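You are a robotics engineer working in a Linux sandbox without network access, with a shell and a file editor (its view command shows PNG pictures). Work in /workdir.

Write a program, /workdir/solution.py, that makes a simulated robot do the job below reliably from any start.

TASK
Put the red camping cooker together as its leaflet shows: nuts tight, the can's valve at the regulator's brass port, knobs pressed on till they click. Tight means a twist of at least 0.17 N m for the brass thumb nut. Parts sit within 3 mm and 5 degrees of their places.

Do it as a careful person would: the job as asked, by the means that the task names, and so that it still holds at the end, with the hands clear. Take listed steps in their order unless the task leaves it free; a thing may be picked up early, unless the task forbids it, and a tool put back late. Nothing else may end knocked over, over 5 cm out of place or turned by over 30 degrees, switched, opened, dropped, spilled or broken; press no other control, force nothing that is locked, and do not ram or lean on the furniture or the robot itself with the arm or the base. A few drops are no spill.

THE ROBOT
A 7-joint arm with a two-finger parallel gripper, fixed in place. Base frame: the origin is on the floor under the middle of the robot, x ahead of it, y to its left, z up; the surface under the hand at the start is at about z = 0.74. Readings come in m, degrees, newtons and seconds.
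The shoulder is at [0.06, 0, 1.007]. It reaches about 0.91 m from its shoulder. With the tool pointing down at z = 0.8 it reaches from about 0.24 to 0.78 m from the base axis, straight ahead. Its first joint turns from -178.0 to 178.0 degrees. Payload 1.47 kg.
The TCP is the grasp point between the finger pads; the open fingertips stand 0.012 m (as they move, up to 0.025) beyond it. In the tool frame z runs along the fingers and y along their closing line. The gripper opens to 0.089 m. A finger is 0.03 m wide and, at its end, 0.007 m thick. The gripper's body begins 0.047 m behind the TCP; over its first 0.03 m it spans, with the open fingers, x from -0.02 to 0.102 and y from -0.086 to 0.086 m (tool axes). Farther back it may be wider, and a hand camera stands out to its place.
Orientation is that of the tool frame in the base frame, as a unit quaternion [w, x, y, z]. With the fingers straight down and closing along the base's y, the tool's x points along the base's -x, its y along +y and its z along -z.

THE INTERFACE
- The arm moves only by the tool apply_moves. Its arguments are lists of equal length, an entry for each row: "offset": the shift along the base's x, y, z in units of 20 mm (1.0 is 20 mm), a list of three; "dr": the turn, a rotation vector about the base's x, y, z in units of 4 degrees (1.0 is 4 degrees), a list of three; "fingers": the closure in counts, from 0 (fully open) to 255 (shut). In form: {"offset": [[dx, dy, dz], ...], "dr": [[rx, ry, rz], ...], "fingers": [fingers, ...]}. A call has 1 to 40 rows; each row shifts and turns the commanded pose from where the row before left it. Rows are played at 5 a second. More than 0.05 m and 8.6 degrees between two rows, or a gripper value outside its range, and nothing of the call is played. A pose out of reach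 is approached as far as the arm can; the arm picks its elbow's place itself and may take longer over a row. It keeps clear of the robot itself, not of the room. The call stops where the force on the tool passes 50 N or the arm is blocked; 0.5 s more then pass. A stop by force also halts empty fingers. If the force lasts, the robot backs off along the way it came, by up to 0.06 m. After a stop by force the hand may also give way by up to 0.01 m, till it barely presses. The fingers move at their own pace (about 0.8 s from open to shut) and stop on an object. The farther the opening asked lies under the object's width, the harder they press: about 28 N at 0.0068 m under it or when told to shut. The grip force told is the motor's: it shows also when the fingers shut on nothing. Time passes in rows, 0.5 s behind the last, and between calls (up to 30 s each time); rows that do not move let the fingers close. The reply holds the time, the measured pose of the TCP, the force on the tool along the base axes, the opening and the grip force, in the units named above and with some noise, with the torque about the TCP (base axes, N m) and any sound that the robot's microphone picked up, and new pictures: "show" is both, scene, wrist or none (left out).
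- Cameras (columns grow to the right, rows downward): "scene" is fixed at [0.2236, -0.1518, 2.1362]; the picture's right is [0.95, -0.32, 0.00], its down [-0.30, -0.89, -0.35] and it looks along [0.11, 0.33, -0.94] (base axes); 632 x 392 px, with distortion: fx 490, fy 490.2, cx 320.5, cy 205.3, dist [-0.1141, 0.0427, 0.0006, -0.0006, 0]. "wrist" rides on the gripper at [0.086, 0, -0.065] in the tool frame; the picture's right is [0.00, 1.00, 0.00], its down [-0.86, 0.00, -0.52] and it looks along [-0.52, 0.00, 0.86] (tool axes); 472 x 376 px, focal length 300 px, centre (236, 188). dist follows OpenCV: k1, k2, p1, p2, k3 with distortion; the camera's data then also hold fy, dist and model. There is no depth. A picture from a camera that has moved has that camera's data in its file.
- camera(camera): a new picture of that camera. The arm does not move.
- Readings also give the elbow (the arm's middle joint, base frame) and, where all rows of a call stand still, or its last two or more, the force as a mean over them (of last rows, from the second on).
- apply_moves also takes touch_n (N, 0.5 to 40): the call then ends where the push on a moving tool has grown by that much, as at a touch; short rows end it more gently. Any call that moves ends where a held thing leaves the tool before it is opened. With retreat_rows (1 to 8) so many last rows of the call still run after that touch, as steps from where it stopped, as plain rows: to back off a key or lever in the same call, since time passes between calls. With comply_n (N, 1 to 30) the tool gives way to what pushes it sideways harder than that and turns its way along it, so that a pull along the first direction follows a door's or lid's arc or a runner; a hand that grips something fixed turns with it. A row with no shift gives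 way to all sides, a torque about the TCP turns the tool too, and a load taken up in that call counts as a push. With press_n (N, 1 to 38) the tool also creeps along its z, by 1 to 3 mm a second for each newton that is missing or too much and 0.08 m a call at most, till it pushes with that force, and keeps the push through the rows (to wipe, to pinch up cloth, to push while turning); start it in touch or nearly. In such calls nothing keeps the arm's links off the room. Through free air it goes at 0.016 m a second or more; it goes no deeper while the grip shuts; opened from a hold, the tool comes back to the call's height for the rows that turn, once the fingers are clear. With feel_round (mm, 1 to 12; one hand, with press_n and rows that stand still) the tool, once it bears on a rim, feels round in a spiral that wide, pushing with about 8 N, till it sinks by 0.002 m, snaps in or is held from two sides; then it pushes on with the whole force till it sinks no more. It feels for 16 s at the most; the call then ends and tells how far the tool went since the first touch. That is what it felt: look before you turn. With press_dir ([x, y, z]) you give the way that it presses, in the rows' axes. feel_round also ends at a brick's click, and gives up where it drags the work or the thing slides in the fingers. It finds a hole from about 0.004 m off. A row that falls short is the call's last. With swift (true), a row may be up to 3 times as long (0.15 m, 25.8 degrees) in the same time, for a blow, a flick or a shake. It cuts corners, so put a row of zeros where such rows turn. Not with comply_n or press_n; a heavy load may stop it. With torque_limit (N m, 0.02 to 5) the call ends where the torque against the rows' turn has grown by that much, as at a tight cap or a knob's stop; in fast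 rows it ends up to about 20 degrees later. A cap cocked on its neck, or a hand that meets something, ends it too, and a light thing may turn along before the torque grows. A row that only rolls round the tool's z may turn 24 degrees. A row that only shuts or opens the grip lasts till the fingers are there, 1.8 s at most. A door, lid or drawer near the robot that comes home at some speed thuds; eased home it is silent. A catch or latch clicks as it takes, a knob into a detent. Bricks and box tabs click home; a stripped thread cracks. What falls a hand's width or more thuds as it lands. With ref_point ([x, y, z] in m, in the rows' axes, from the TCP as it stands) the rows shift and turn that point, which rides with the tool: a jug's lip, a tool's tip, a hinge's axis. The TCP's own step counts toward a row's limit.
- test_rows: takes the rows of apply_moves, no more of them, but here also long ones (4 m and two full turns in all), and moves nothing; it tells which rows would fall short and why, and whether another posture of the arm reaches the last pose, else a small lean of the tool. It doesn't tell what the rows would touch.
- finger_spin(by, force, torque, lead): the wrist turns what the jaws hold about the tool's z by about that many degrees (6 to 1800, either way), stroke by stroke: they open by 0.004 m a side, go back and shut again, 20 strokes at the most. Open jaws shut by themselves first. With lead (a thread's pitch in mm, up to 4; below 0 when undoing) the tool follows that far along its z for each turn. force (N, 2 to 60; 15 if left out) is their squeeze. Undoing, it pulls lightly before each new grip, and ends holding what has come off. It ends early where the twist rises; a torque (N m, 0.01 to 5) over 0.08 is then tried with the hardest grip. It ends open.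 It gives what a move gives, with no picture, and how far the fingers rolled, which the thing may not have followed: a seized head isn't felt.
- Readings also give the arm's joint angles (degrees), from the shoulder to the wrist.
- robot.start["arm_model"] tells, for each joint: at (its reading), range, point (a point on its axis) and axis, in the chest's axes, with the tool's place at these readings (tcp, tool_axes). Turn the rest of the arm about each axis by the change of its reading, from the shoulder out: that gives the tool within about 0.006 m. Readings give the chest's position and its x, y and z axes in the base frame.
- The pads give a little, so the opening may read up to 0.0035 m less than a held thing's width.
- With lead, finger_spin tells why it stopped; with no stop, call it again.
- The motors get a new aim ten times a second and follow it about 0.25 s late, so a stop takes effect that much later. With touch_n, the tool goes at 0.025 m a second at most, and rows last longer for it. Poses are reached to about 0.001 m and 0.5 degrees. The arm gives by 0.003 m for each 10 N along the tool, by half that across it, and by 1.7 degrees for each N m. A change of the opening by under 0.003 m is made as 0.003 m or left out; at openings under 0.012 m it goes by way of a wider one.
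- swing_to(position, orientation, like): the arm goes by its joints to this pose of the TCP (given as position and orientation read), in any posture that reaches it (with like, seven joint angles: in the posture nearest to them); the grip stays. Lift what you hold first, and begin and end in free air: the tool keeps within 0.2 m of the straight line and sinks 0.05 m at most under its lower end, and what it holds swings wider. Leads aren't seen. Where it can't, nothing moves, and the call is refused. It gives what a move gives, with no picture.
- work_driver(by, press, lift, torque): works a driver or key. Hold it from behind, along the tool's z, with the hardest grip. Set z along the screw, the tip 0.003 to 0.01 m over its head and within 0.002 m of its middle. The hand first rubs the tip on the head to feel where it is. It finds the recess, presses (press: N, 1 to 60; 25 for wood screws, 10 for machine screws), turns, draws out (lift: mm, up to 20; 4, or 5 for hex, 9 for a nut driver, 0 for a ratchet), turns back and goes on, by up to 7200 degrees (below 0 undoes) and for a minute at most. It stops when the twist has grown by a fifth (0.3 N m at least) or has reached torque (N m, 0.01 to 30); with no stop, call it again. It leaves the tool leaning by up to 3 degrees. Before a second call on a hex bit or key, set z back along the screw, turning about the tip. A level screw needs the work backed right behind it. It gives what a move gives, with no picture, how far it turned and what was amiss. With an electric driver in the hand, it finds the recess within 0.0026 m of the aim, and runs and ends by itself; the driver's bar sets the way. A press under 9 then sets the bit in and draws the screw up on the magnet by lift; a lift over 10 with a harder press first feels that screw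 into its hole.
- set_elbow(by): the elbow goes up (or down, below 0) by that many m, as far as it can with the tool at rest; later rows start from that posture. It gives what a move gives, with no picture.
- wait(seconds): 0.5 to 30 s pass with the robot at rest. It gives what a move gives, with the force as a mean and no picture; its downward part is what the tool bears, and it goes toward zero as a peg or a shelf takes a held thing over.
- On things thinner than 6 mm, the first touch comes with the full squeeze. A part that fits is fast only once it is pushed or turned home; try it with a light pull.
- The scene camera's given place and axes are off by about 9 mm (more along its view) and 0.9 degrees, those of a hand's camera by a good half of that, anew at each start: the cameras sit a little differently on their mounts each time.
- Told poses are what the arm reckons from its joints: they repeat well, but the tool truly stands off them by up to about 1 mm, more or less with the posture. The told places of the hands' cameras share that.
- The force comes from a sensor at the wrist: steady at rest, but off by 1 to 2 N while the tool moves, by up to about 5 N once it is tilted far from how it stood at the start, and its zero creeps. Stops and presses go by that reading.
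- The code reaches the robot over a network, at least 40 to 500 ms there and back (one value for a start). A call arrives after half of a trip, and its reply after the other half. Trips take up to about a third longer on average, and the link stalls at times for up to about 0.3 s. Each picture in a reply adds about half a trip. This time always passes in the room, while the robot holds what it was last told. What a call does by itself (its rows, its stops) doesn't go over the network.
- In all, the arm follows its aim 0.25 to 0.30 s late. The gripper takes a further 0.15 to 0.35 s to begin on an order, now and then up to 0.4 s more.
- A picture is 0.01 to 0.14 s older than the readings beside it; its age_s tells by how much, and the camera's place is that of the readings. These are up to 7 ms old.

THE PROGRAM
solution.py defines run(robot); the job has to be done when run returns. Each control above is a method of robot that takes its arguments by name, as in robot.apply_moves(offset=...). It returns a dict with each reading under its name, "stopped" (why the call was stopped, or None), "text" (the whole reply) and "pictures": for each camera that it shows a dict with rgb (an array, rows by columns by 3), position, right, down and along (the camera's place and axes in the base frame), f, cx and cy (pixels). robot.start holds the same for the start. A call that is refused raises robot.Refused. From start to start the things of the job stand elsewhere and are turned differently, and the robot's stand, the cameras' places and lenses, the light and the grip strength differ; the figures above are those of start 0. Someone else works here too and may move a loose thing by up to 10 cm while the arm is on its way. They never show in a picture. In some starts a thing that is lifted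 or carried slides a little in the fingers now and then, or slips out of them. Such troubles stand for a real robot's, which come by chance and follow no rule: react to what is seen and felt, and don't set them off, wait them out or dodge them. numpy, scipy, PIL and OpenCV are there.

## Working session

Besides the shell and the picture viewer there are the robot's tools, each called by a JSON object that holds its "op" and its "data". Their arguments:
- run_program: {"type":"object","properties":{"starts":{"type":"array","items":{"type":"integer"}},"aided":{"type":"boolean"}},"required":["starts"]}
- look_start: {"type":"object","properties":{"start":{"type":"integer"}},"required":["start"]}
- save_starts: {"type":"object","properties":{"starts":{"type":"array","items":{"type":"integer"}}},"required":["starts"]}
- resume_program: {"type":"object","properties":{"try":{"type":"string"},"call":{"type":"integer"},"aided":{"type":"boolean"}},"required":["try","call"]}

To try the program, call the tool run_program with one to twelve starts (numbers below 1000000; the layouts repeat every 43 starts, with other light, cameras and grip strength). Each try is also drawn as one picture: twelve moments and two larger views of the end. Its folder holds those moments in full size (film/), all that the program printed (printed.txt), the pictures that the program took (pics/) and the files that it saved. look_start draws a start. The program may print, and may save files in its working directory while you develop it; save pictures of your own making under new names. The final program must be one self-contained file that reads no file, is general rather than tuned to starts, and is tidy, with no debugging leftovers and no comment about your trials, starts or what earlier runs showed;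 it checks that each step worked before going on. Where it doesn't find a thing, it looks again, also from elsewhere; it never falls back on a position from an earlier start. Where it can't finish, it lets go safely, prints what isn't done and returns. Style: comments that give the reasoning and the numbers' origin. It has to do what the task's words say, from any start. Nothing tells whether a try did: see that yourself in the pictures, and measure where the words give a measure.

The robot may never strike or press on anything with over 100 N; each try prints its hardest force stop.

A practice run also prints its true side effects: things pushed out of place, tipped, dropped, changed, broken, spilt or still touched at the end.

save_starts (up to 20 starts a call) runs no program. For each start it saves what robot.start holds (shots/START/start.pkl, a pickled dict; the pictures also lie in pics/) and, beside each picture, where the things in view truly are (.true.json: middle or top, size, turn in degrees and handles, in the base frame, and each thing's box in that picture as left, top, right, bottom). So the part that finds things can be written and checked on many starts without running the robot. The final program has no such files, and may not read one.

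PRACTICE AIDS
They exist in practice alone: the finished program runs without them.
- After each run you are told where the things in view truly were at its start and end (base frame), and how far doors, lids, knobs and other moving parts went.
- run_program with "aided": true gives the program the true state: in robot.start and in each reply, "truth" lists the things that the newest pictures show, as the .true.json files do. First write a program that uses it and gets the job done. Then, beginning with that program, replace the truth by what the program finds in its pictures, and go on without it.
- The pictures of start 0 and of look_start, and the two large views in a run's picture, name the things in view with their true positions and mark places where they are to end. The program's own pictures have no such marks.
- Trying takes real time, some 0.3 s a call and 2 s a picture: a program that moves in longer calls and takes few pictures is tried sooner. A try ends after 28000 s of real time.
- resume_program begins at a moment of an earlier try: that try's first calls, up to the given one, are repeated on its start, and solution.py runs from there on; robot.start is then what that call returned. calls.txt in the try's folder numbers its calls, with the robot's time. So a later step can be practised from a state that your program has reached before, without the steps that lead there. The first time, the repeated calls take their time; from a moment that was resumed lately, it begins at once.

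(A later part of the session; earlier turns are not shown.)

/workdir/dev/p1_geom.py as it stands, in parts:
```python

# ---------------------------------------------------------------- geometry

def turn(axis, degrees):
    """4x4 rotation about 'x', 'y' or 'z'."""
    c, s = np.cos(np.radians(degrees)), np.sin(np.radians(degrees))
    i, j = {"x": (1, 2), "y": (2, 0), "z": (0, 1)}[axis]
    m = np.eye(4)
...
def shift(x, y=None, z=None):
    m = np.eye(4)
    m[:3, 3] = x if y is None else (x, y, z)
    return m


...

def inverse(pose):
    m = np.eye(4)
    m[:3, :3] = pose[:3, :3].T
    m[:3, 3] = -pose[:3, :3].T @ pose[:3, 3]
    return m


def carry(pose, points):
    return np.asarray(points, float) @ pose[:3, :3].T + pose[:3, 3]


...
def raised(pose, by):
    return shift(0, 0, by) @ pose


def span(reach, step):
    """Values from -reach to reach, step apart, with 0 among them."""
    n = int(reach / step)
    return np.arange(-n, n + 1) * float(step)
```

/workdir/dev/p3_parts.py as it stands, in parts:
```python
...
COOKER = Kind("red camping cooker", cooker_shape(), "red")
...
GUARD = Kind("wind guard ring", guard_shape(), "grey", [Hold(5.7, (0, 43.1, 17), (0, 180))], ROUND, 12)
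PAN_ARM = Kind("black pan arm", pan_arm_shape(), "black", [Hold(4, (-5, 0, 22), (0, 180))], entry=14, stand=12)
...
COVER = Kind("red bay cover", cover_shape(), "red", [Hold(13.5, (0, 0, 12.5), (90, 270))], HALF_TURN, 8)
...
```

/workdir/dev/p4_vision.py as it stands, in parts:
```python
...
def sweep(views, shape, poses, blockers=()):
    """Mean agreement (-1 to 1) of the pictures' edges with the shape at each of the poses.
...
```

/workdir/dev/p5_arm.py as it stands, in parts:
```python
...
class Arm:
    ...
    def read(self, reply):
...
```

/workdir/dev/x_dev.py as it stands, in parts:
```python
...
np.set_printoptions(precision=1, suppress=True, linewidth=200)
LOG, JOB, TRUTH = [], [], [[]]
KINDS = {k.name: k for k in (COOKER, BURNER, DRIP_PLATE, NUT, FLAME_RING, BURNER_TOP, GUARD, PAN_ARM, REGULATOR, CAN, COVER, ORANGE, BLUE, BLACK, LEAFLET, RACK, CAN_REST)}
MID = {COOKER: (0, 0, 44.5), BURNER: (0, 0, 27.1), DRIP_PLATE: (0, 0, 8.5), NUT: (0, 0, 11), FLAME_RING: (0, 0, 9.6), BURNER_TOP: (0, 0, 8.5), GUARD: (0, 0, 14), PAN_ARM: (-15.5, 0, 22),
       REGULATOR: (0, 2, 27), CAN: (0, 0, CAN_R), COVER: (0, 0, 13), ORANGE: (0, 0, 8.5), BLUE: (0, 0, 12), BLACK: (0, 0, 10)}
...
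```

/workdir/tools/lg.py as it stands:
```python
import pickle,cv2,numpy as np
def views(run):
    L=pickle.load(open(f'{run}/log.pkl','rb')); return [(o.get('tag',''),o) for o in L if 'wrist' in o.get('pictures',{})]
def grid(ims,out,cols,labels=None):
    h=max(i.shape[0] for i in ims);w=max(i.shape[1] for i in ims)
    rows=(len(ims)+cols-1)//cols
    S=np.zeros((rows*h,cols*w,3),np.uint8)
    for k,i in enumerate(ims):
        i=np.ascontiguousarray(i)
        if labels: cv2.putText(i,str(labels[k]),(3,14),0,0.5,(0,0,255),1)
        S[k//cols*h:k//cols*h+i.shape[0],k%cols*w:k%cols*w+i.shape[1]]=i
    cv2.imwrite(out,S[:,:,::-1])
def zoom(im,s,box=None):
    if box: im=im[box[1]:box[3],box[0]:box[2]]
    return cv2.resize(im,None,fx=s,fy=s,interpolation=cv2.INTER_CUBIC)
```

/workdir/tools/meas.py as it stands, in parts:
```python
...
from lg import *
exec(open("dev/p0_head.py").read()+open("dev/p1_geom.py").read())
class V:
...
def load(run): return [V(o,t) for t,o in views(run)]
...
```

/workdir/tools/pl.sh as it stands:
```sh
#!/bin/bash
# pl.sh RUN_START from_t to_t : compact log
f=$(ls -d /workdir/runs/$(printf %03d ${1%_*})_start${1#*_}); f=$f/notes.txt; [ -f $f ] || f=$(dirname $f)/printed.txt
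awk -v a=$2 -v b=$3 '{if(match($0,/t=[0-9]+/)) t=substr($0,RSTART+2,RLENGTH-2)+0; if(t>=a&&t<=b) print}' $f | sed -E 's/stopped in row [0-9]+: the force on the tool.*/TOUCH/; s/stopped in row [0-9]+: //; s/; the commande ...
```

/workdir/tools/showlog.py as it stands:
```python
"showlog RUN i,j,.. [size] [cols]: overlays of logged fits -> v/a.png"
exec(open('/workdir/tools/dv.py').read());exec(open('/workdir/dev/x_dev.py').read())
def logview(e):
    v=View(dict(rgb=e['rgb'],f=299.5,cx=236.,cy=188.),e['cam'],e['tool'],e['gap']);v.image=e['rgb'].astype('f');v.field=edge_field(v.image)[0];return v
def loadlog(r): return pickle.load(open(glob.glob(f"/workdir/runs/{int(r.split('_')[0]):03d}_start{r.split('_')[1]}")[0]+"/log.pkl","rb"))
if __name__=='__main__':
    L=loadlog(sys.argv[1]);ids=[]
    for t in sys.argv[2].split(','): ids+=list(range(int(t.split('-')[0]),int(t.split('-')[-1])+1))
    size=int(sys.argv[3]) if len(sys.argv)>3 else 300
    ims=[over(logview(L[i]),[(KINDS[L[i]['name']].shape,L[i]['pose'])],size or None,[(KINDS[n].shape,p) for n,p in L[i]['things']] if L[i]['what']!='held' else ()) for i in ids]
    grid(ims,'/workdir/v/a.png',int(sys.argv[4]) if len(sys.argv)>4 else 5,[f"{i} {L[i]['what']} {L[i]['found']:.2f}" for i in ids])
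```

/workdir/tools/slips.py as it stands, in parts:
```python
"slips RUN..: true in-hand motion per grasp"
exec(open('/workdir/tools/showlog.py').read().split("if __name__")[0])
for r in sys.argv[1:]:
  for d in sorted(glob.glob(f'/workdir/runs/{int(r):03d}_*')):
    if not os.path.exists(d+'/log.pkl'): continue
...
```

```bash
cd /workdir && ls runs | tail -8; ls runs/018_start9 runs/018_start9/film; cat tools/dv.py tools/lay.py; tools/pl.sh 18_9 900 2000 | cut -c1-150 | head -90
```

```text
017_start39
017_start41
017_start6
017_start9
018_start18
018_start2
018_start3
018_start9
runs/018_start9:
calls.txt
film
film.png
log.pkl
pics
printed.txt
solution.py

runs/018_start9/film:
00_0s.png
01_36s.png
02_96s.png
03_135s.png
04_187s.png
05_390s.png
06_632s.png
07_868s.png
08_1197s.png
09_1406s.png
10_1642s.png
11_1918s.png
import sys,pickle,time,glob,json;sys.path.insert(0,'/workdir/tools')
from lg import grid,zoom
import os
for _f in sorted(glob.glob('/workdir/dev/p?_*.py')): exec(compile(open(_f).read(),_f,'exec'))
class FakeRobot:
    def __init__(s,n): s.start=pickle.load(open(f'/workdir/shots/{n}/start.pkl','rb'))
def oview(o,mount):
    p=o['pictures']['wrist'];tool=shift(1000*np.array(o['position']));tool[:3,:3]=camera_pose(p)[:3,:3]@MOUNT[:3,:3].T
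    v=View(p,tool@mount,tool,1000*o['finger_gap']);v.tag=o.get('tag');return v
def over(v,items,size=None,blockers=()):
    "items: (shape,pose[,colour]); size: crop around first item to this many px"
    box=[0,0,v.image.shape[1],v.image.shape[0]];s=1
    if size:
        uv=v.project(carry(items[0][1],items[0][0].points));c=(uv.min(0)+uv.max(0))/2;h=(uv.max(0)-uv.min(0)).max()/2*1.15+10;s=size/(2*h);box=[c[0]-h,c[1]-h,c[0]+h,c[1]+h]
    M=np.array([[s,0,-box[0]*s],[0,s,-box[1]*s]],float)
    im=cv2.warpAffine(v.image,M,(int((box[2]-box[0])*s),int((box[3]-box[1])*s)),flags=cv2.INTER_CUBIC).clip(0,255).astype('u1')
    for it in items:
        P,_=v.edges(it[0],it[1],blockers)
        for u in (v.project(carry(it[1],P))-box[:2])*s:
            cv2.circle(im,(int(u[0]*16),int(u[1]*16)),12,it[2] if len(it)>2 else (0,255,255),-1,cv2.LINE_AA,4)
    return im
np.set_printoptions(precision=2,suppress=True,linewidth=160)
exec(open('/workdir/tools/sv.py').read());exec(open('/workdir/dev/x_dev.py').read())
def layout_table(n):
    f='/workdir/dev/tb43.pkl';TB=pickle.load(open(f,'rb')) if os.path.exists(f) else {}
    if n not in TB:
        r=FakeRobot(n);p=r.start['pictures']['scene'];v=View(p,camera_pose(p));T=truths(n)
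        c=[t for t in T if t['name']==COOKER.name][0];cp=upright(*(1000*np.array(c['centre'][:2])),TABLE,c['yaw'])
        q,_=sharpen([v],COOKER,cp,40);off=shift(cp[:3,3]-q[:3,3])
        sq=c['centre'][1]<.2;best=None
        for y in ((-180,-130,-80,-30,20,70,120) if sq else range(-150,151,50)):
            g=upright(585,y,TABLE,-90) if sq else upright(541,429,TABLE,-45)@shift(y,0,0)
            P=nearby(inverse(off)@g,60,3,(-1,0,1));s=sweep([v],TABLE_TOP.shape,P)
            if best is None or s.max()>best[0]: best=(s.max(),off@P[s.argmax()],g)
        TB[n]=upright(*best[1][:2,3],TABLE,-90 if sq else -45);pickle.dump(TB,open(f,'wb'))
    return TB[n]
def layout(n):
    things=[]
    for t in truths(n):
        if t['name'] not in KINDS: continue
        k=KINDS[t['name']];p=upright(1000*t['centre'][0],1000*t['centre'][1],TABLE+k.stand,t['yaw'])
        if k is PAN_ARM: p=p@shift(15.5,0,0)
        if k is REGULATOR: p=p@shift(0,-2,0)
        things.append(Thing(k,p))
    a=[t.pose for t in things if t.kind is PAN_ARM]
    if len(a)==4: things.append(Thing(RACK,upright(*np.mean([(p@shift(-15.5,0,0))[:2,3] for p in a],0),TABLE,heading(a[0][:3,0]))))
    things+=[Thing(CAN_REST,raised(t.pose,-6)) for t in things if t.kind is CAN]
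    tp=layout_table(n);things.append(Thing(LEAFLET,tp@shift(-10,135,0)))
    return things,tp
def staged(n,upto=None):
    th,tp=layout(n);room=Room(Arm(FakeRobot(n)));room.things=th
    room.set_table(tp)
    for kind,host,seat in STEPS:
        c=[t for t in th if t.kind is kind and not t.mounted]
        if not c: continue
        t=c[0];S=[h for h in th if h.kind is host][0].pose@seat
        if kind is upto: return room,t,S,tp
        t.pose=S;t.mounted=True
 [104] t=900 held black pan arm d=[-5.5 6. -0.3 5.9 5.4 0. ] f=0.87 gap=3.8 T[ 2.9 -5. -2.6] tilt0/8 yaw-0 [-9. -4. 0.] 0.35 0.22
 [105] t=907 held black pan arm d=[ 0. -0.3 0. 0. 0. 0. ] f=0.73 gap=3.8 T[ 6.2 -0.9 -1.9] tilt8/0 yaw0 [0. 0. 8.] 0.58 0.51
 [106] t=907 refit red camping cooker d=[-0.6 0.5 0. 0. 0. 0.2] f=0.27 gap=3.8 T[ 0.7 -2.9 -0.2] tilt0/4 yaw-1
 [107] t=909 held black pan arm d=[ 0. 0.1 0. 0. 0. 0. ] f=0.82 gap=3.8 T[ 6.3 -0.4 -1.4] tilt8/0 yaw0 [0. 0. 0.] 0.49 0.49
 [108] t=909 refit red camping cooker d=[-0.6 0.4 -0.3 0. 0. 0.2] f=0.26 gap=3.8 T[ 0.8 -2.8 0.1] tilt0/4 yaw-1
 t=914 lowered [ 0.3 -0.9 12.7] [-0.9 -1.6 1.5] TOUCH
 t=923 felt [-7.1 -3.3 3.2] [-1.4 -1.3 6.8] it sank and bears again, or is held from two sides None
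 [109] t=927 held black pan arm d=[-0.1 0. 0. 0. 0. 0. ] f=0.82 gap=3.8 T[ 6.1 -0.8 -1.4] tilt8/0 yaw0 [0. 1. 7.] 0.53 0.42
 [110] t=927 refit red camping cooker d=[-0.6 0.5 0. 0. 0. 0.1] f=0.29 gap=3.8 T[ 0.8 -2.9 -0.3] tilt0/4 yaw-1
 [111] t=929 held black pan arm d=[0. -0.1 0. 0. 0. 0. ] f=0.73 gap=3.8 T[ 6.2 -0.3 -1.8] tilt8/0 yaw-0 [0. 1. 7.] 0.56 0.48
 [112] t=929 refit red camping cooker d=[-0.6 0.4 -0.5 0. 0. 0.1] f=0.27 gap=3.8 T[ 0.7 -2.7 0.2] tilt0/4 yaw-1
 t=933 lowered [0. -1.1 12.4] [-0.8 -1.9 0.9] TOUCH
 t=947 felt [-6.6 -4.3 3. ] [-1.7 -0.2 7. ] it sank and bears again, or is held from two sides None
 [113] t=951 held black pan arm d=[0. 0. 0. 0. 0. -0.] f=0.61 gap=3.8 T[ 6.4 -0.9 -2.3] tilt8/0 yaw0 [0. 1. 7.] 0.60 0.55
 [114] t=951 refit red camping cooker d=[-0.8 0.4 -0.3 0. 0. -0.1] f=0.30 gap=3.8 T[ 0.9 -2.8 0. ] tilt0/4 yaw-1
 [115] t=953 held black pan arm d=[0. 0.1 0. 0. 0. 0. ] f=0.77 gap=3.8 T[ 6.2 -1.3 -1.8] tilt8/0 yaw0 [0. 0. 0.] 0.51 0.51
 [116] t=953 refit red camping cooker d=[-0.4 0.5 -0.1 0. 0. 0.2] f=0.21 gap=3.8 T[ 0.6 -2.9 -0.1] tilt0/4 yaw-1
 t=958 lowered [ 0.8 -0.7 12.4] [-0.4 -0.8 0.8] TOUCH
 t=972 felt [-7.5 -2. 3.4] [-1.5 -0.9 6.9] it sank and bears again, or is held from two sides None
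 t=974 TROUBLE the black pan arm does not go into its place
 [117] t=982 held black pan arm d=[-0.1 -0.1 0. 0. 0. 0. ] f=0.79 gap=3.8 T[ 5.4 -4.4 -1.6] tilt9/0 yaw0 [0. 2. 5.] 0.64 0.54
 [118] t=984 held black pan arm d=[0. 0. 0. 0. 0. -0.] f=0.81 gap=3.8 T[ 5.1 -4. -1.6] tilt8/1 yaw-0 [9. 1. 2.] 0.69 0.58
 t=990 lowered [0.1 0.4 0.9] [ 0.8 -0.6 0.1] TOUCH
 t=994 way black pan arm (0, 0) 0.39 0.38 False
 [119] t=1008 refit black pan arm d=[ 7.2 -5.2 0.8 0. 0. 0.2] f=0.91 gap=16.6 T[ 1.4 -1.1 -0.8] tilt0/0 yaw-0
 [120] t=1014 refit black pan arm d=[-0.1 -0.1 0. 0. 0. 0. ] f=0.97 gap=16.6 T[ 1.5 -1. -0.8] tilt0/0 yaw-0
 [121] t=1014 refit black pan arm d=[ 0.1 0. -0.1 0. 0. 0. ] f=0.93 gap=16.6 T[ 1.4 -1. -0.7] tilt0/0 yaw-0
 [122] t=1016 held black pan arm d=[-0.1 -0.1 0. 0. 0. 0. ] f=0.88 gap=3.8 T[ 1.5 -0.9 -0.7] tilt0/0 yaw-0 [-12. 0. 6.] 0.75 0.66
 [123] t=1024 held black pan arm d=[-6.2 -0.2 -6.3 -0.7 11.6 -0.1] f=0.86 gap=3.8 T[ 2.6 -0.8 3. ] tilt0/12 yaw-0 [-12. 0. 6.] 0.55 0.43
 [124] t=1024 refit red camping cooker d=[-0.6 0.4 -0.1 0. 0. 0. ] f=0.30 gap=3.8 T[ 0.7 -2.8 -0.2] tilt0/4 yaw-1
 [125] t=1027 held black pan arm d=[ 0. 0. 0. 0. 0. -0.1] f=0.86 gap=3.8 T[ 2.5 -0.2 3.3] tilt11/0 yaw0 [0. 0. 0.] 0.52 0.52
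 [126] t=1027 refit red camping cooker d=[-0.5 0.5 -0.3 0. 0. 0. ] f=0.24 gap=3.8 T[ 0.7 -2.9 0. ] tilt0/4 yaw-1
 t=1032 lowered [-0.2 -0.9 5. ] [-0.2 -2.1 0.9] TOUCH
 t=1040 felt [-4.1 -4.2 -0.7] [-2.4 -1.7 6.9] it sank and bears again, or is held from two sides None
 [127] t=1048 refit red camping cooker d=[-0.1 0.2 0. 0. 0. 0.2] f=0.38 gap=12.8 T[ 0.3 -2.6 -0.3] tilt0/4 yaw-1
 [128] t=1048 refit black pan arm d=[-1.7 2.8 0.2 2.4 -0.7 0.5] f=0.45 gap=12.8 T[ 0.1 -5.7 3.1] tilt12/5 yaw-0
 t=1048 sits [-1.6 2.9 0.2 2.3 -0.9 0.5] 0.45
 t=1048 NOT SEATED
 t=1048 way gas regulator (270, 10) 0.35 2.26 False
 [129] t=1056 refit gas regulator d=[-1.1 0.5 0.2 0. 0. 0.5] f=0.98 gap=48.6 T[-0.1 -0.9 -0.2] tilt0/0 yaw0
 [130] t=1061 refit gas regulator d=[-0.1 0.3 0. 0. 0. 0. ] f=0.90 gap=48.6 T[ 0. -1.2 -0.2] tilt0/0 yaw0
 [131] t=1061 refit gas regulator d=[ 0.2 -0.4 0.5 0. 0. 0.2] f=0.94 gap=48.6 T[-0.2 -0.8 -0.7] tilt0/0 yaw-0
 [132] t=1064 held gas regulator d=[ 0.1 0.2 0.1 0. 0. -0.3] f=0.89 gap=35.8 T[-0.3 -1.1 -0.8] tilt0/0 yaw0 [0. 0. 0.] 0.70 0.70
 [133] t=1074 held gas regulator d=[0. -0.1 -0.1 0. 0. 0.2] f=0.68 gap=35.8 T[ 0.4 -0.8 -0.4] tilt0/0 yaw0 [0. 0. 0.] 0.64 0.64
 [134] t=1074 refit red camping cooker d=[-0.2 0.1 0.3 0. 0. -0.1] f=0.37 gap=35.8 T[ 0.3 -2.5 -0.5] tilt0/4 yaw-1
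 [135] t=1076 held gas regulator d=[0. -0.1 0. 0. 0. 0.1] f=0.53 gap=35.8 T[ 0.3 -1.4 -0.6] tilt0/0 yaw0 [0. 0. 0.] 0.49 0.49
 [136] t=1076 refit red camping cooker d=[-0.4 0.8 0. 0. 0. -0.2] f=0.40 gap=35.8 T[ 0.5 -3.2 -0.3] tilt0/4 yaw-0
 t=1079 lowered [-1.1 -0.8 9.9] [-0.5 -1.3 0.1] TOUCH
 t=1082 felt [-1.4 -1.9 0.9] [-1.8 -2.2 4. ] it sank and bears again, or is held from two sides None
 [137] t=1091 refit red camping cooker d=[-0.6 -0.2 0.4 0. 0. -0.1] f=0.36 gap=41.3 T[ 0.7 -2.2 -0.7] tilt0/4 yaw-1
 [138] t=1091 refit gas regulator d=[-0.9 -2.2 0.5 -0.3 -0.7 0. ] f=0.88 gap=41.3 T[ 0.1 -1.1 -0.3] tilt0/4 yaw-1
 t=1091 sits [-2.3 -0.8 0.5 -0.7 -0.2 0. ] 0.88
 t=1091 NOT SEATED
 t=1091 way slim butane can (90, 50) 2.28 0.29 True
 [139] t=1101 refit slim butane can d=[-1.2 -0.9 0.6 0. 0. 0. ] f=0.99 gap=63.4 T[ 1.2 -1.1 -0.8] tilt90/0 yaw0
 [140] t=1106 refit slim butane can d=[ 0.1 0.2 0. 0. 0. 0. ] f=0.94 gap=63.4 T[ 1.1 -1.3 -0.8] tilt90/0 yaw0
 [141] t=1106 refit slim butane can d=[-0.1 -0.1 0.3 0. 0. 0. ] f=0.96 gap=63.4 T[ 1.2 -1.2 -1.1] tilt90/0 yaw0
 [142] t=1109 held slim butane can d=[ 0.2 0. 0.2 0.2 0.1 -0.1] f=0.88 gap=49.9 T[ 1. -1. -1.3] tilt90/0 yaw-1 [0. 0. 0.] 0.74 0.74
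 [143] t=1121 held slim butane can d=[ 0. 0. 0. 0. 0. -0.] f=0.97 gap=49.9 T[ 1.8 1.2 -0.9] tilt90/12 yaw-1 [0. 0. 0.] 0.81 0.81
 [144] t=1124 held slim butane can d=[ 0. 0. 0. 0. -0.1 0.1] f=0.95 gap=49.9 T[ 1.4 0.4 -0.7] tilt90/12 yaw-0 [0. 0. 0.] 0.79 0.79
 t=1129 lowered [0.4 0. 0.8] [0.2 0.4 3.2] 
 t=1134 way slim butane can (90, -10) 0.38 1.34 False
 [145] t=1143 refit slim butane can d=[ 2.9 -1.3 0.6 0. 0. -0.1] f=0.81 gap=63.4 T[ 1. 0.3 -0.8] tilt90/0 yaw-0
 [146] t=1149 refit slim butane can d=[ 0.2 0. 0. 0. 0. 0. ] f=0.80 gap=63.4 T[ 0.8 0.3 -0.8] tilt90/0 yaw-0
 [147] t=1149 refit slim butane can d=[-0.1 -0.1 -0.1 0. 0. 0. ] f=0.80 gap=63.4 T[ 0.9 0.3 -0.7] tilt90/0 yaw-0
 [148] t=1152 held slim butane can d=[ 0.4 -0.2 0.1 0. 0. 0.2] f=0.80 gap=49.6 T[ 1.5 0.5 -0.8] tilt90/0 yaw-0 [0. 0. 0.] 0.66 0.66
 [149] t=1161 held slim butane can d=[-0.1 0.2 0.1 0. 0. 0. ] f=0.81 gap=49.6 T[ 0.4 -0.8 -1.2] tilt90/0 yaw-1 [0. 0. 0.] 0.72 0.72
 [150] t=1161 refit red camping cooker d=[ 0. -0.2 0. 0. 0. -0.1] f=0.21 gap=49.6 T[ 0.1 -2.2 -0.3] tilt0/4 yaw-1
 [151] t=1163 held slim butane can d=[-0.1 0.1 0.1 0. 0. 0. ] f=0.79 gap=49.6 T[-0.1 0. -1.4] tilt90/0 yaw-1 [0. 0. 0.] 0.71 0.71
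 [152] t=1163 refit red camping cooker d=[-0.1 -0.1 0. 0. 0. -0.1] f=0.13 gap=49.6 T[ 0.3 -2.2 -0.2] tilt0/4 yaw-1
 t=1169 lowered [-0.4 -0.3 4.2] [ 0. -1.2 -0.8] TOUCH
 t=1174 felt [-2.1 -1.9 1.8] [-1.7 -3.3 6.2] it sank and bears again, or is held from two sides None
 [153] t=1184 refit red camping cooker d=[-0.3 -0.3 0.4 0. 0. -0.4] f=0.28 gap=55.0 T[ 0.5 -2.1 -0.6] tilt0/4 yaw-0
 [154] t=1184 refit slim butane can d=[-1.9 -2.3 1.4 0.1 -0.1 0.2] f=0.84 gap=55.0 T[-0.7 -0.5 -1.2] tilt90/4 yaw-1
 t=1184 sits [-3. -0.1 1.4 0. -0.1 0.2] 0.84
 t=1184 NOT SEATED
 t=1184 way red bay cover (90, 20) 3.23 1.06 False
 [155] t=1192 refit red bay cover d=[-0.5 -0.8 -0.1 0. 0. 0.1] f=0.89 gap=25.9 T[ 0.1 -1.2 0.1] tilt0/0 yaw0
 [156] t=1197 refit red bay cover d=[0. -0.1 0. 0. 0. 0. ] f=0.71 gap=25.9 T[ 0.1 -1.1 0.1] tilt0/0 yaw0
 [157] t=1197 refit red bay cover d=[0. 0. 0.1 0. 0. 0. ] f=0.80 gap=25.9 T[ 0.1 -1.1 0. ] tilt0/0 yaw0
 [158] t=1200 held red bay cover d=[-0.6 -0.4 3.2 0.1 0. -0.3] f=0.57 gap=14.1 T[ 1.7 -1.6 -3.2] tilt0/0 yaw-1 [ 0. 0. -3.] 0.53 0.41
 [159] t=1209 held red bay cover d=[-0.3 -0.1 -0.1 -0.1 0.1 0.3] f=0.52 gap=14.1 T[ 0.9 -3.1 -3.2] tilt1/0 yaw-1 [ 0. -1. 0.] 0.44 0.43
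 [160] t=1209 refit red camping cooker d=[-0.2 0.1 0.5 0. 0. 0. ] f=0.26 gap=14.1 T[ 0.4 -2.5 -0.8] tilt0/4 yaw-1
 [161] t=1212 held red bay cover d=[-0.1 0.1 -0.1 0. 0. 0.2] f=0.46 gap=14.1 T[ 0.5 -2.3 -3. ] tilt0/0 yaw-1 [0. 0. 2.] 0.42 0.38
 [162] t=1212 refit red camping cooker d=[0. 0.1 0.1 0. 0. 0.2] f=0.24 gap=14.1 T[ 0.2 -2.5 -0.3] tilt0/4 yaw-1
 t=1216 lowered [ 1.1 0.5 10.3] [ 0.6 -0.6 0.5] TOUCH
 t=1224 felt [-1.7 -2.9 4.3] [ 0.5 -1.5 6.5] it sank and bears again, or is held from two sides None
 [163] t=1230 held red bay cover d=[-0.1 -0.2 0.3 0.1 -0.1 -0.2] f=0.53 gap=14.1 T[ 1.2 -2. -2.2] tilt1/0 yaw-0 [ 0. 0. -2.] 0.46 0.41
 [164] t=1230 refit red camping cooker d=[-0.3 0.1 0. 0. 0. 0. ] f=0.27 gap=14.1 T[ 0.5 -2.5 -0.2] tilt0/4 yaw-1
 [165] t=1233 held red bay cover d=[0. 0.1 0. 0. 0. 0.1] f=0.50 gap=14.1 T[ 0.5 -2.8 -2.6] tilt1/0 yaw-1 [0. 0. 2.] 0.42 0.40
```

View /workdir/runs/018_start2/film.png

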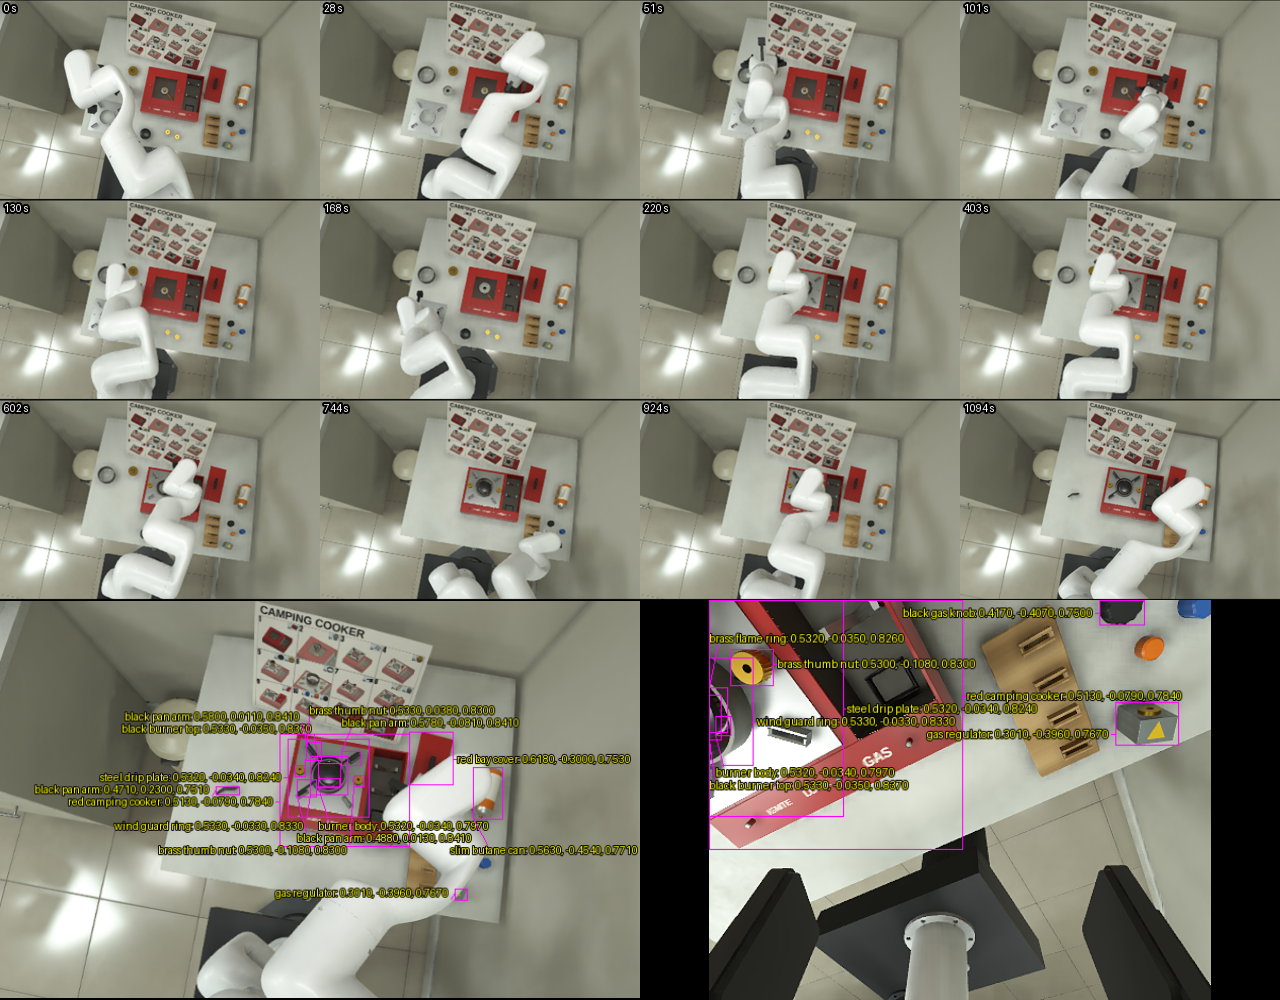

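```bash
cd /workdir && for s in 2 3 9 18; do echo == $s; grep -E "lowered|felt|spin" runs/018_start$s/printed.txt | tail -8 | cut -c1-200; done; tail -5 runs/018_start2/calls.txt; grep -n "snap" -r runs/018_start*/printed.txt | head
```

```text
== 2
  t=861 felt [-2.  -2.1  0.2] [-0.5  0.2  6.6] stopped in row 4: it sank and bears again, or is held from two sides; the commanded pose is now the measured one None
  t=907 lowered [ 0.7 -0.3  7.1] [-0.2  0.4  0. ] stopped in row 12: the force on the tool changed by as much 
  t=924 felt [2.9 7.6 6.5] [ 0.2 -0.2  7. ] None None
  t=936 lowered [0.1 0.4 6.7] [0.1 0.9 0. ] stopped in row 13: the force on the tool changed by as much 
  t=953 felt [0.4 2.4 6.6] [-0.1  0.9  6.9] None None
  t=964 lowered [0.5 0.1 8. ] [-0.2  0.6  0.3] stopped in row 12: the force on the tool changed by as much 
  t=982 felt [ 1.4 -0.7  8. ] [-0.1  0.5  7. ] None None
  t=998 lowered [-0.4  0.2 -2.3] [-0.1  0.5 -0.8] 
== 3
  t=1507 felt [-0.4 -2.6  2.6] [-3.2 -3.   8.9] stopped in row 4: it sank and bears again, or is held from two sides; the commanded pose is now the measured one None
  t=1519 lowered [ 0.7 -0.9 10.9] [-1.6 -0.2  1.6] stopped in row 6: the force on the tool changed by as much a
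  t=1526 felt [-0.6 -2.2  2.1] [-2.6 -0.5 12.4] stopped in row 4: it sank and bears again, or is held from two sides; the commanded pose is now the measured one None
  t=1542 lowered [ 0.6 -0.4  0.1] [-1.8  0.1  3.8] 
  t=1577 lowered [ 0.1 -1.2 10.9] [-1.5 -1.2  1.2] stopped in row 5: the force on the tool changed by as much a
  t=1580 felt [ 1.1 -2.2  2.9] [-3.6 -1.3  9.7] stopped in row 4: it sank and bears again, or is held from two sides; the commanded pose is now the measured one None
  t=1593 lowered [ 0.6 -0.7 11.6] [-1.1 -0.2  1.4] stopped in row 6: the force on the tool changed by as much a
  t=1598 felt [ 0.9 -2.2  1.5] [-2.3 -1.  12.9] stopped in row 4: it sank and bears again, or is held from two sides; the commanded pose is now the measured one snap
== 9
  t=1814 lowered [0.3 0.3 0.5] [ 0.1 -0.6  0.1] stopped in row 13: the force on the tool changed by as much 
  t=1849 lowered [ 0.2 -0.6 10.4] [-0.6 -1.5  0.2] stopped in row 7: the force on the tool changed by as much a
  t=1852 felt [-0.7 -0.9  2.1] [-2.2 -2.2  8.3] stopped in row 4: it sank and bears again, or is held from two sides; the commanded pose is now the measured one None
  t=1865 lowered [ 0.6 -1.4  5.6] [ 1.4 -2.8  1.1] stopped in row 10: the force on the tool changed by as much 
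  t=1873 felt [-0.9 -1.7  2.9] [-0.3 -2.   8.3] stopped in row 4: it sank and bears again, or is held from two sides; the commanded pose is now the measured one None
  t=1885 lowered [ 0.1 -0.9  2.8] [ 0.3 -1.9  0.5] stopped in row 13: the force on the tool changed by as much 
  t=1892 felt [-1.4 -2.2  2.5] [-0.8 -1.8  8.5] stopped in row 4: it sank and bears again, or is held from two sides; the commanded pose is now the measured one None
  t=1910 lowered [0.2 0.1 0.8] [-0.1 -0.6  0.2] stopped in row 12: the force on the tool changed by as much 
== 18
  t=118 lowered [0.5 0.1 0.2] [-1.4 -1.2  3. ] 
  t=158 lowered [0.2 0.2 0.4] [-0.8 -0.4  1.4] 
  t=195 lowered [0.3 0.  7.8] [-0.6 -0.2 -0.4] stopped in row 9: the force on the tool changed by as much a
  t=201 felt [-0.1 -0.5  6. ] [-0.9 -0.1  6.3] stopped in row 4: it sank and bears again, or is held from two sides; the commanded pose is now the measured one None
  t=266 spin [-0.1 -0.4  0.2] None None 1080.00 169.00
  t=329 spin [ 0.2  0.3 -2.6] None None 890.00 160.10
  t=362 spin [-0.1 -0.7 -2.8] the twist at the wrist rose to the torque asked for None 183.00 6.60
491 1087.2 s swing_to
492 1088.3 s apply_moves
493 1088.4 s camera
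494 1092.9 s swing_to
495 1094.0 s apply_moves
runs/018_start3/printed.txt:280:  t=1389 felt [-0.4 -0.4  1.1] [-3.9 -1.2 11.1] stopped in row 4: it sank and bears again, or is held from two sides; the commanded pose is now the measured one snap
runs/018_start3/printed.txt:294:  t=1441 felt [ 1.3 -1.9 -2.9] [-2.8 -0.7 12.6] stopped in row 4: it sank and bears again, or is held from two sides; the commanded pose is now the measured one snap
runs/018_start3/printed.txt:341:  t=1598 felt [ 0.9 -2.2  1.5] [-2.3 -1.  12.9] stopped in row 4: it sank and bears again, or is held from two sides; the commanded pose is now the measured one snap
runs/018_start9/printed.txt:295:  t=1372 felt [ 0.   0.2 -0. ] [-2.  -0.8  8.5] stopped in row 4: it sank and bears again, or is held from two sides; the commanded pose is now the measured one snap
```

```bash
cd /workdir && python - <<'E'
import re
p='dev/p1_geom.py';s=open(p).read()
a=s.index('def inverse(pose):');b=s.index('def carry(')
s=s[:a]+s[b:]
s=s.replace('''# ---------------------------------------------------------------- geometry

''','''# ---------------------------------------------------------------- geometry

inverse = np.linalg.inv


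''')
open(p,'w').write(s)
p='dev/x_dev.py';s=open(p).read()
s=s.replace("LOG, JOB, TRUTH = [], [], [[]]","LOG, JOB, TRUTH = [], [], [[]]\ndef say(*a):\n    with open('notes.txt', 'a') as f: print(*a, file=f)")
s=re.sub(r"(?<![\w.])print\((?!\*a, file)","say(",s)
open(p,'w').write(s)
E
cat > tools/slide1.py <<'E'
"offline: 1-D slide estimate against truth"
exec(open('/workdir/tools/showlog.py').read().split("if __name__")[0])
for r in sys.argv[1:]:
  for d in sorted(glob.glob(f'/workdir/runs/{int(r):03d}_*')):
    L=pickle.load(open(d+'/log.pkl','rb'));grip=None;out=[]
    for i,e in enumerate(L):
        if e['what']!='held':
            if e['name']!=COOKER.name: grip=None
            continue
        k=KINDS[e['name']];v=logview(e)
        c=[t for t in e['truth'] if t['name']==e['name']]
        p=carry(inverse(e['tool']),1000*np.array(min(c,key=lambda t:np.linalg.norm(1000*np.array(t['centre'])-e['tool'][:3,3]))['centre'])) if c else np.full(3,np.nan)
        if grip is None:
            grip=inverse(e['tool'])@e['before'];ref=p;out.append('\n   '+e['name'].split()[-1]+':')
            y=carry(grip,k.holds[0].tips)[1] if k is not GUARD else 0
            grip=shift(0,-y,0)@grip
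        S=span(12,0.5);sc=sweep([v],k.shape,[raised(e['tool']@grip,-s) for s in S])
        out.append(f"{S[sc.argmax()]:.1f}({sc.max()-sc[len(S)//2]:.2f})/{(p-ref)[2]:.1f}")
    print(d.split('/')[-1],*out)
E
python tools/slide1.py 18 | cut -c1-170
```

```text
018_start18 
   body: 0.0(0.00)/0.0 0.0(0.00)/-0.0 0.0(0.00)/-0.1 
   plate: -0.5(0.06)/0.0 -0.5(0.10)/0.2 -0.5(0.09)/0.1 
   nut: -0.5(0.01)/0.0 -0.5(0.04)/-0.7 -0.5(0.03)/-0.8
018_start2 
   body: 0.0(0.00)/0.0 0.0(0.00)/-0.5 0.0(0.00)/-0.4 
   plate: 0.0(0.00)/0.0 0.0(0.00)/0.8 0.0(0.00)/-0.1 
   nut: 0.0(0.00)/0.0 -1.0(0.07)/-0.2 -0.5(0.06)/-0.4 
   nut: 0.0(0.00)/0.0 -0.5(0.05)/-0.4 -1.0(0.06)/-0.3 
   ring: 0.0(0.00)/0.0 0.0(0.00)/-0.5 0.0(0.00)/-0.1 
   top: 0.0(0.00)/0.0 0.0(0.00)/-0.1 0.0(0.00)/0.3 
   ring: 0.0(0.00)/0.0 0.0(0.00)/-0.1 0.0(0.00)/0.1 
   arm: -10.0(0.03)/0.0 -0.5(0.01)/-0.3 -0.5(0.02)/0.0 
   arm: -10.0(0.09)/0.0 0.0(0.00)/-0.1 0.0(0.00)/-0.3 
   arm: 0.0(0.00)/0.0 0.0(0.00)/-0.0 0.0(0.00)/0.4 
   arm: 0.0(0.00)/0.0 11.0(0.01)/-0.5 0.0(0.00)/-0.3 -2.0(0.01)/0.2 0.0(0.00)/-0.6 -2.5(0.01)/-1.0 -0.5(0.02)/-0.3 -0.5(0.05)/-0.5 -0.5(0.04)/-0.7
018_start3 
   body: 0.0(0.00)/0.0 0.0(0.00)/-0.5 0.0(0.00)/-0.4 
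   plate: -0.5(0.09)/0.0 -0.5(0.07)/1.3 -0.5(0.07)/0.2 
   nut: -0.5(0.02)/0.0 -0.5(0.06)/0.3 -0.5(0.06)/0.4 
   nut: -0.5(0.00)/0.0 -0.5(0.05)/0.4 -0.5(0.02)/0.4 
   ring: 0.0(0.00)/0.0 0.0(0.00)/1.5 0.0(0.00)/0.2 
   top: 0.0(0.00)/0.0 -0.5(0.04)/1.0 0.0(0.00)/0.4 
   ring: -1.5(0.38)/0.0 -2.0(0.35)/-0.0 -2.0(0.31)/0.5 
   arm: -12.0(0.09)/0.0 4.0(0.00)/0.6 8.5(0.04)/0.5 
   arm: -10.5(0.28)/0.0 3.5(0.02)/4.9 -11.5(0.07)/5.0 -4.0(0.01)/4.7 3.5(0.05)/4.8 -4.0(0.02)/4.0 4.0(0.08)/4.5 4.0(0.07)/4.0 
   arm: -0.5(0.03)/0.0 -4.5(0.03)/-0.3 -2.0(0.03)/-0.7 
   arm: -10.5(0.10)/0.0 0.0(0.00)/-0.1 -9.5(0.03)/-0.1 -1.0(0.05)/-0.7 -2.5(0.02)/-0.3 -8.0(0.04)/-0.9 4.5(0.01)/-0.5 3.5(0.03)/2.9 4.0(0.02)/2.8 
   arm: -0.5(0.01)/0.0 5.5(0.02)/-0.1 6.0(0.02)/-0.5 
   arm: -0.5(0.04)/0.0 -0.5(0.02)/0.4 -0.5(0.02)/-0.6 
   regulator: 0.0(0.00)/0.0 0.0(0.00)/0.0 0.0(0.00)/-0.5 
   can: -0.5(0.02)/0.0 -1.0(0.17)/-0.6 -1.0(0.15)/-0.8 
   cover: 0.0(0.00)/0.0 0.0(0.00)/0.2 -1.0(0.01)/0.2 
   button: 0.0(0.00)/nan -0.5(0.00)/nan -0.5(0.01)/nan 
   knob: -0.5(0.05)/nan -0.5(0.02)/nan -0.5(0.04)/nan 
   knob: 0.0(0.00)/0.0 0.0(0.00)/0.2 -0.5(0.01)/0.6 -5.5(0.50)/-4.6 -5.5(0.48)/-4.0 -5.5(0.47)/-4.9 -5.5(0.48)/-4.4 -5.5(0.44)/-4.6 -5.5(0.45)/-5.0 
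   knob: 0.0(0.00)/0.0 -0.5(0.00)/-0.4 -0.5(0.02)/0.1 -0.5(0.02)/-0.7 -0.5(0.03)/-0.7
018_start9 
   body: 0.0(0.00)/0.0 0.0(0.00)/-0.0 0.0(0.00)/0.3 
   plate: 0.0(0.00)/0.0 0.0(0.00)/0.2 0.0(0.00)/0.2 
   nut: -0.5(0.02)/0.0 -1.0(0.11)/0.5 -1.0(0.12)/0.2 
   nut: -0.5(0.03)/0.0 -0.5(0.07)/0.5 -0.5(0.04)/0.5 
   ring: 0.0(0.00)/0.0 0.0(0.00)/0.1 0.0(0.00)/0.1 
   top: 0.0(0.00)/0.0 0.0(0.00)/1.3 0.0(0.00)/0.6 
   ring: -3.0(0.08)/0.0 -3.5(0.17)/-0.9 -3.5(0.19)/-0.8 
   arm: -10.5(0.05)/0.0 12.0(0.08)/0.0 -1.0(0.02)/0.1 
   arm: 0.0(0.00)/0.0 11.5(0.09)/0.4 8.0(0.04)/-0.3 
   arm: -10.5(0.03)/0.0 12.0(0.03)/-0.1 -0.5(0.03)/-0.1 
   arm: -10.0(0.08)/0.0 0.0(0.00)/0.1 0.0(0.00)/-0.4 0.0(0.00)/-0.4 -1.0(0.02)/-0.1 0.0(0.00)/0.5 -0.5(0.01)/-0.1 -0.5(0.01)/-0.2 -1.0(0.03)/-0.4 
   arm: 0.0(0.00)/0.0 0.5(0.00)/-0.0 -0.5(0.00)/0.2 
   regulator: -0.5(0.00)/0.0 0.0(0.00)/-0.3 0.0(0.00)/0.0 
   can: 1.0(0.02)/0.0 0.0(0.00)/0.9 0.0(0.00)/0.1 
   can: 0.0(0.00)/0.0 0.0(0.00)/0.6 0.0(0.00)/0.5 
   cover: 0.0(0.00)/0.0 0.0(0.00)/0.9 0.5(0.01)/0.5 -1.0(0.02)/-0.4 -0.5(0.01)/-0.1 -1.5(0.06)/-1.0 -1.0(0.05)/-1.1 -2.0(0.09)/-1.5 -2.0(0.10)/-2.4 
   cover: -0.5(0.00)/0.0 0.0(0.00)/0.6 -0.5(0.00)/-0.3 
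   button: 0.0(0.00)/0.0 -0.5(0.00)/nan -0.5(0.01)/nan 
   knob: 0.0(0.00)/nan 0.0(0.00)/nan 0.0(0.00)/nan -6.5(0.52)/nan -6.5(0.51)/nan -6.5(0.50)/nan -6.5(0.52)/nan -7.0(0.46)/nan -6.5(0.47)/nan 
   knob: 0.0(0.00)/nan -1.0(0.05)/nan -0.5(0.01)/nan -2.5(0.27)/nan -2.0(0.22)/nan -7.0(0.48)/nan -7.0(0.43)/nan -7.0(0.48)/nan -7.0(0.53)/nan 
   knob: 0.0(0.00)/nan -0.5(0.02)/nan 0.0(0.00)/nan -1.0(0.05)/nan -0.5(0.00)/nan -8.0(0.44)/nan -7.5(0.51)/nan -7.5(0.50)/nan -7.5(0.55)/nan 
   knob: 0.0(0.00)/nan -0.5(0.03)/nan 0.0(0.00)/nan -2.0(0.22)/nan -1.5(0.17)/nan -3.5(0.30)/nan -3.5(0.29)/nan -5.0(0.39)/nan -5.0(0.34)/nan 
   knob: 0.0(0.00)/nan -0.5(0.04)/nan -0.5(0.00)/nan -2.5(0.29)/nan -2.0(0.27)/nan -2.5(0.32)/nan -2.5(0.24)/nan -3.0(0.33)/nan -3.0(0.30)/nan 
   knob: -0.5(0.01)/nan -0.5(0.05)/nan 0.0(0.00)/nan -1.0(0.11)/nan -1.0(0.13)/nan -1.5(0.12)/nan -1.5(0.16)/nan -1.5(0.17)/nan -1.5(0.17)/nan
```

```bash
cd /workdir && grep -n "held black pan\|held wind\|held red bay" runs/018_start3/printed.txt | cut -c1-60 | awk '{print $2}' | tr -d '[]' | tr '\n' ' '; cat > /tmp/v.py <<'E'
exec(open('/workdir/tools/showlog.py').read().split("if __name__")[0])
L=loadlog('18_3')
ids=[i for i,e in enumerate(L) if e['what']=='held' and e['name'] in (PAN_ARM.name,GUARD.name,COVER.name)]
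ids=[ids[j] for j in (0,1,3,4,6,7,13,14,16,17,len(ids)-3,len(ids)-2)]
grid([L[i]['rgb'][70:330,116:356].copy() for i in ids],'/workdir/v/a.png',6,[str(i) for i in ids])
E
python /tmp/v.py
```

```text
63 64 66 73 74 76 83 84 86 88 90 92 94 95 99 100 102 109 110 112 114 116 118 120 122 123 127 128 130 137 138 140 167 168 170 
```

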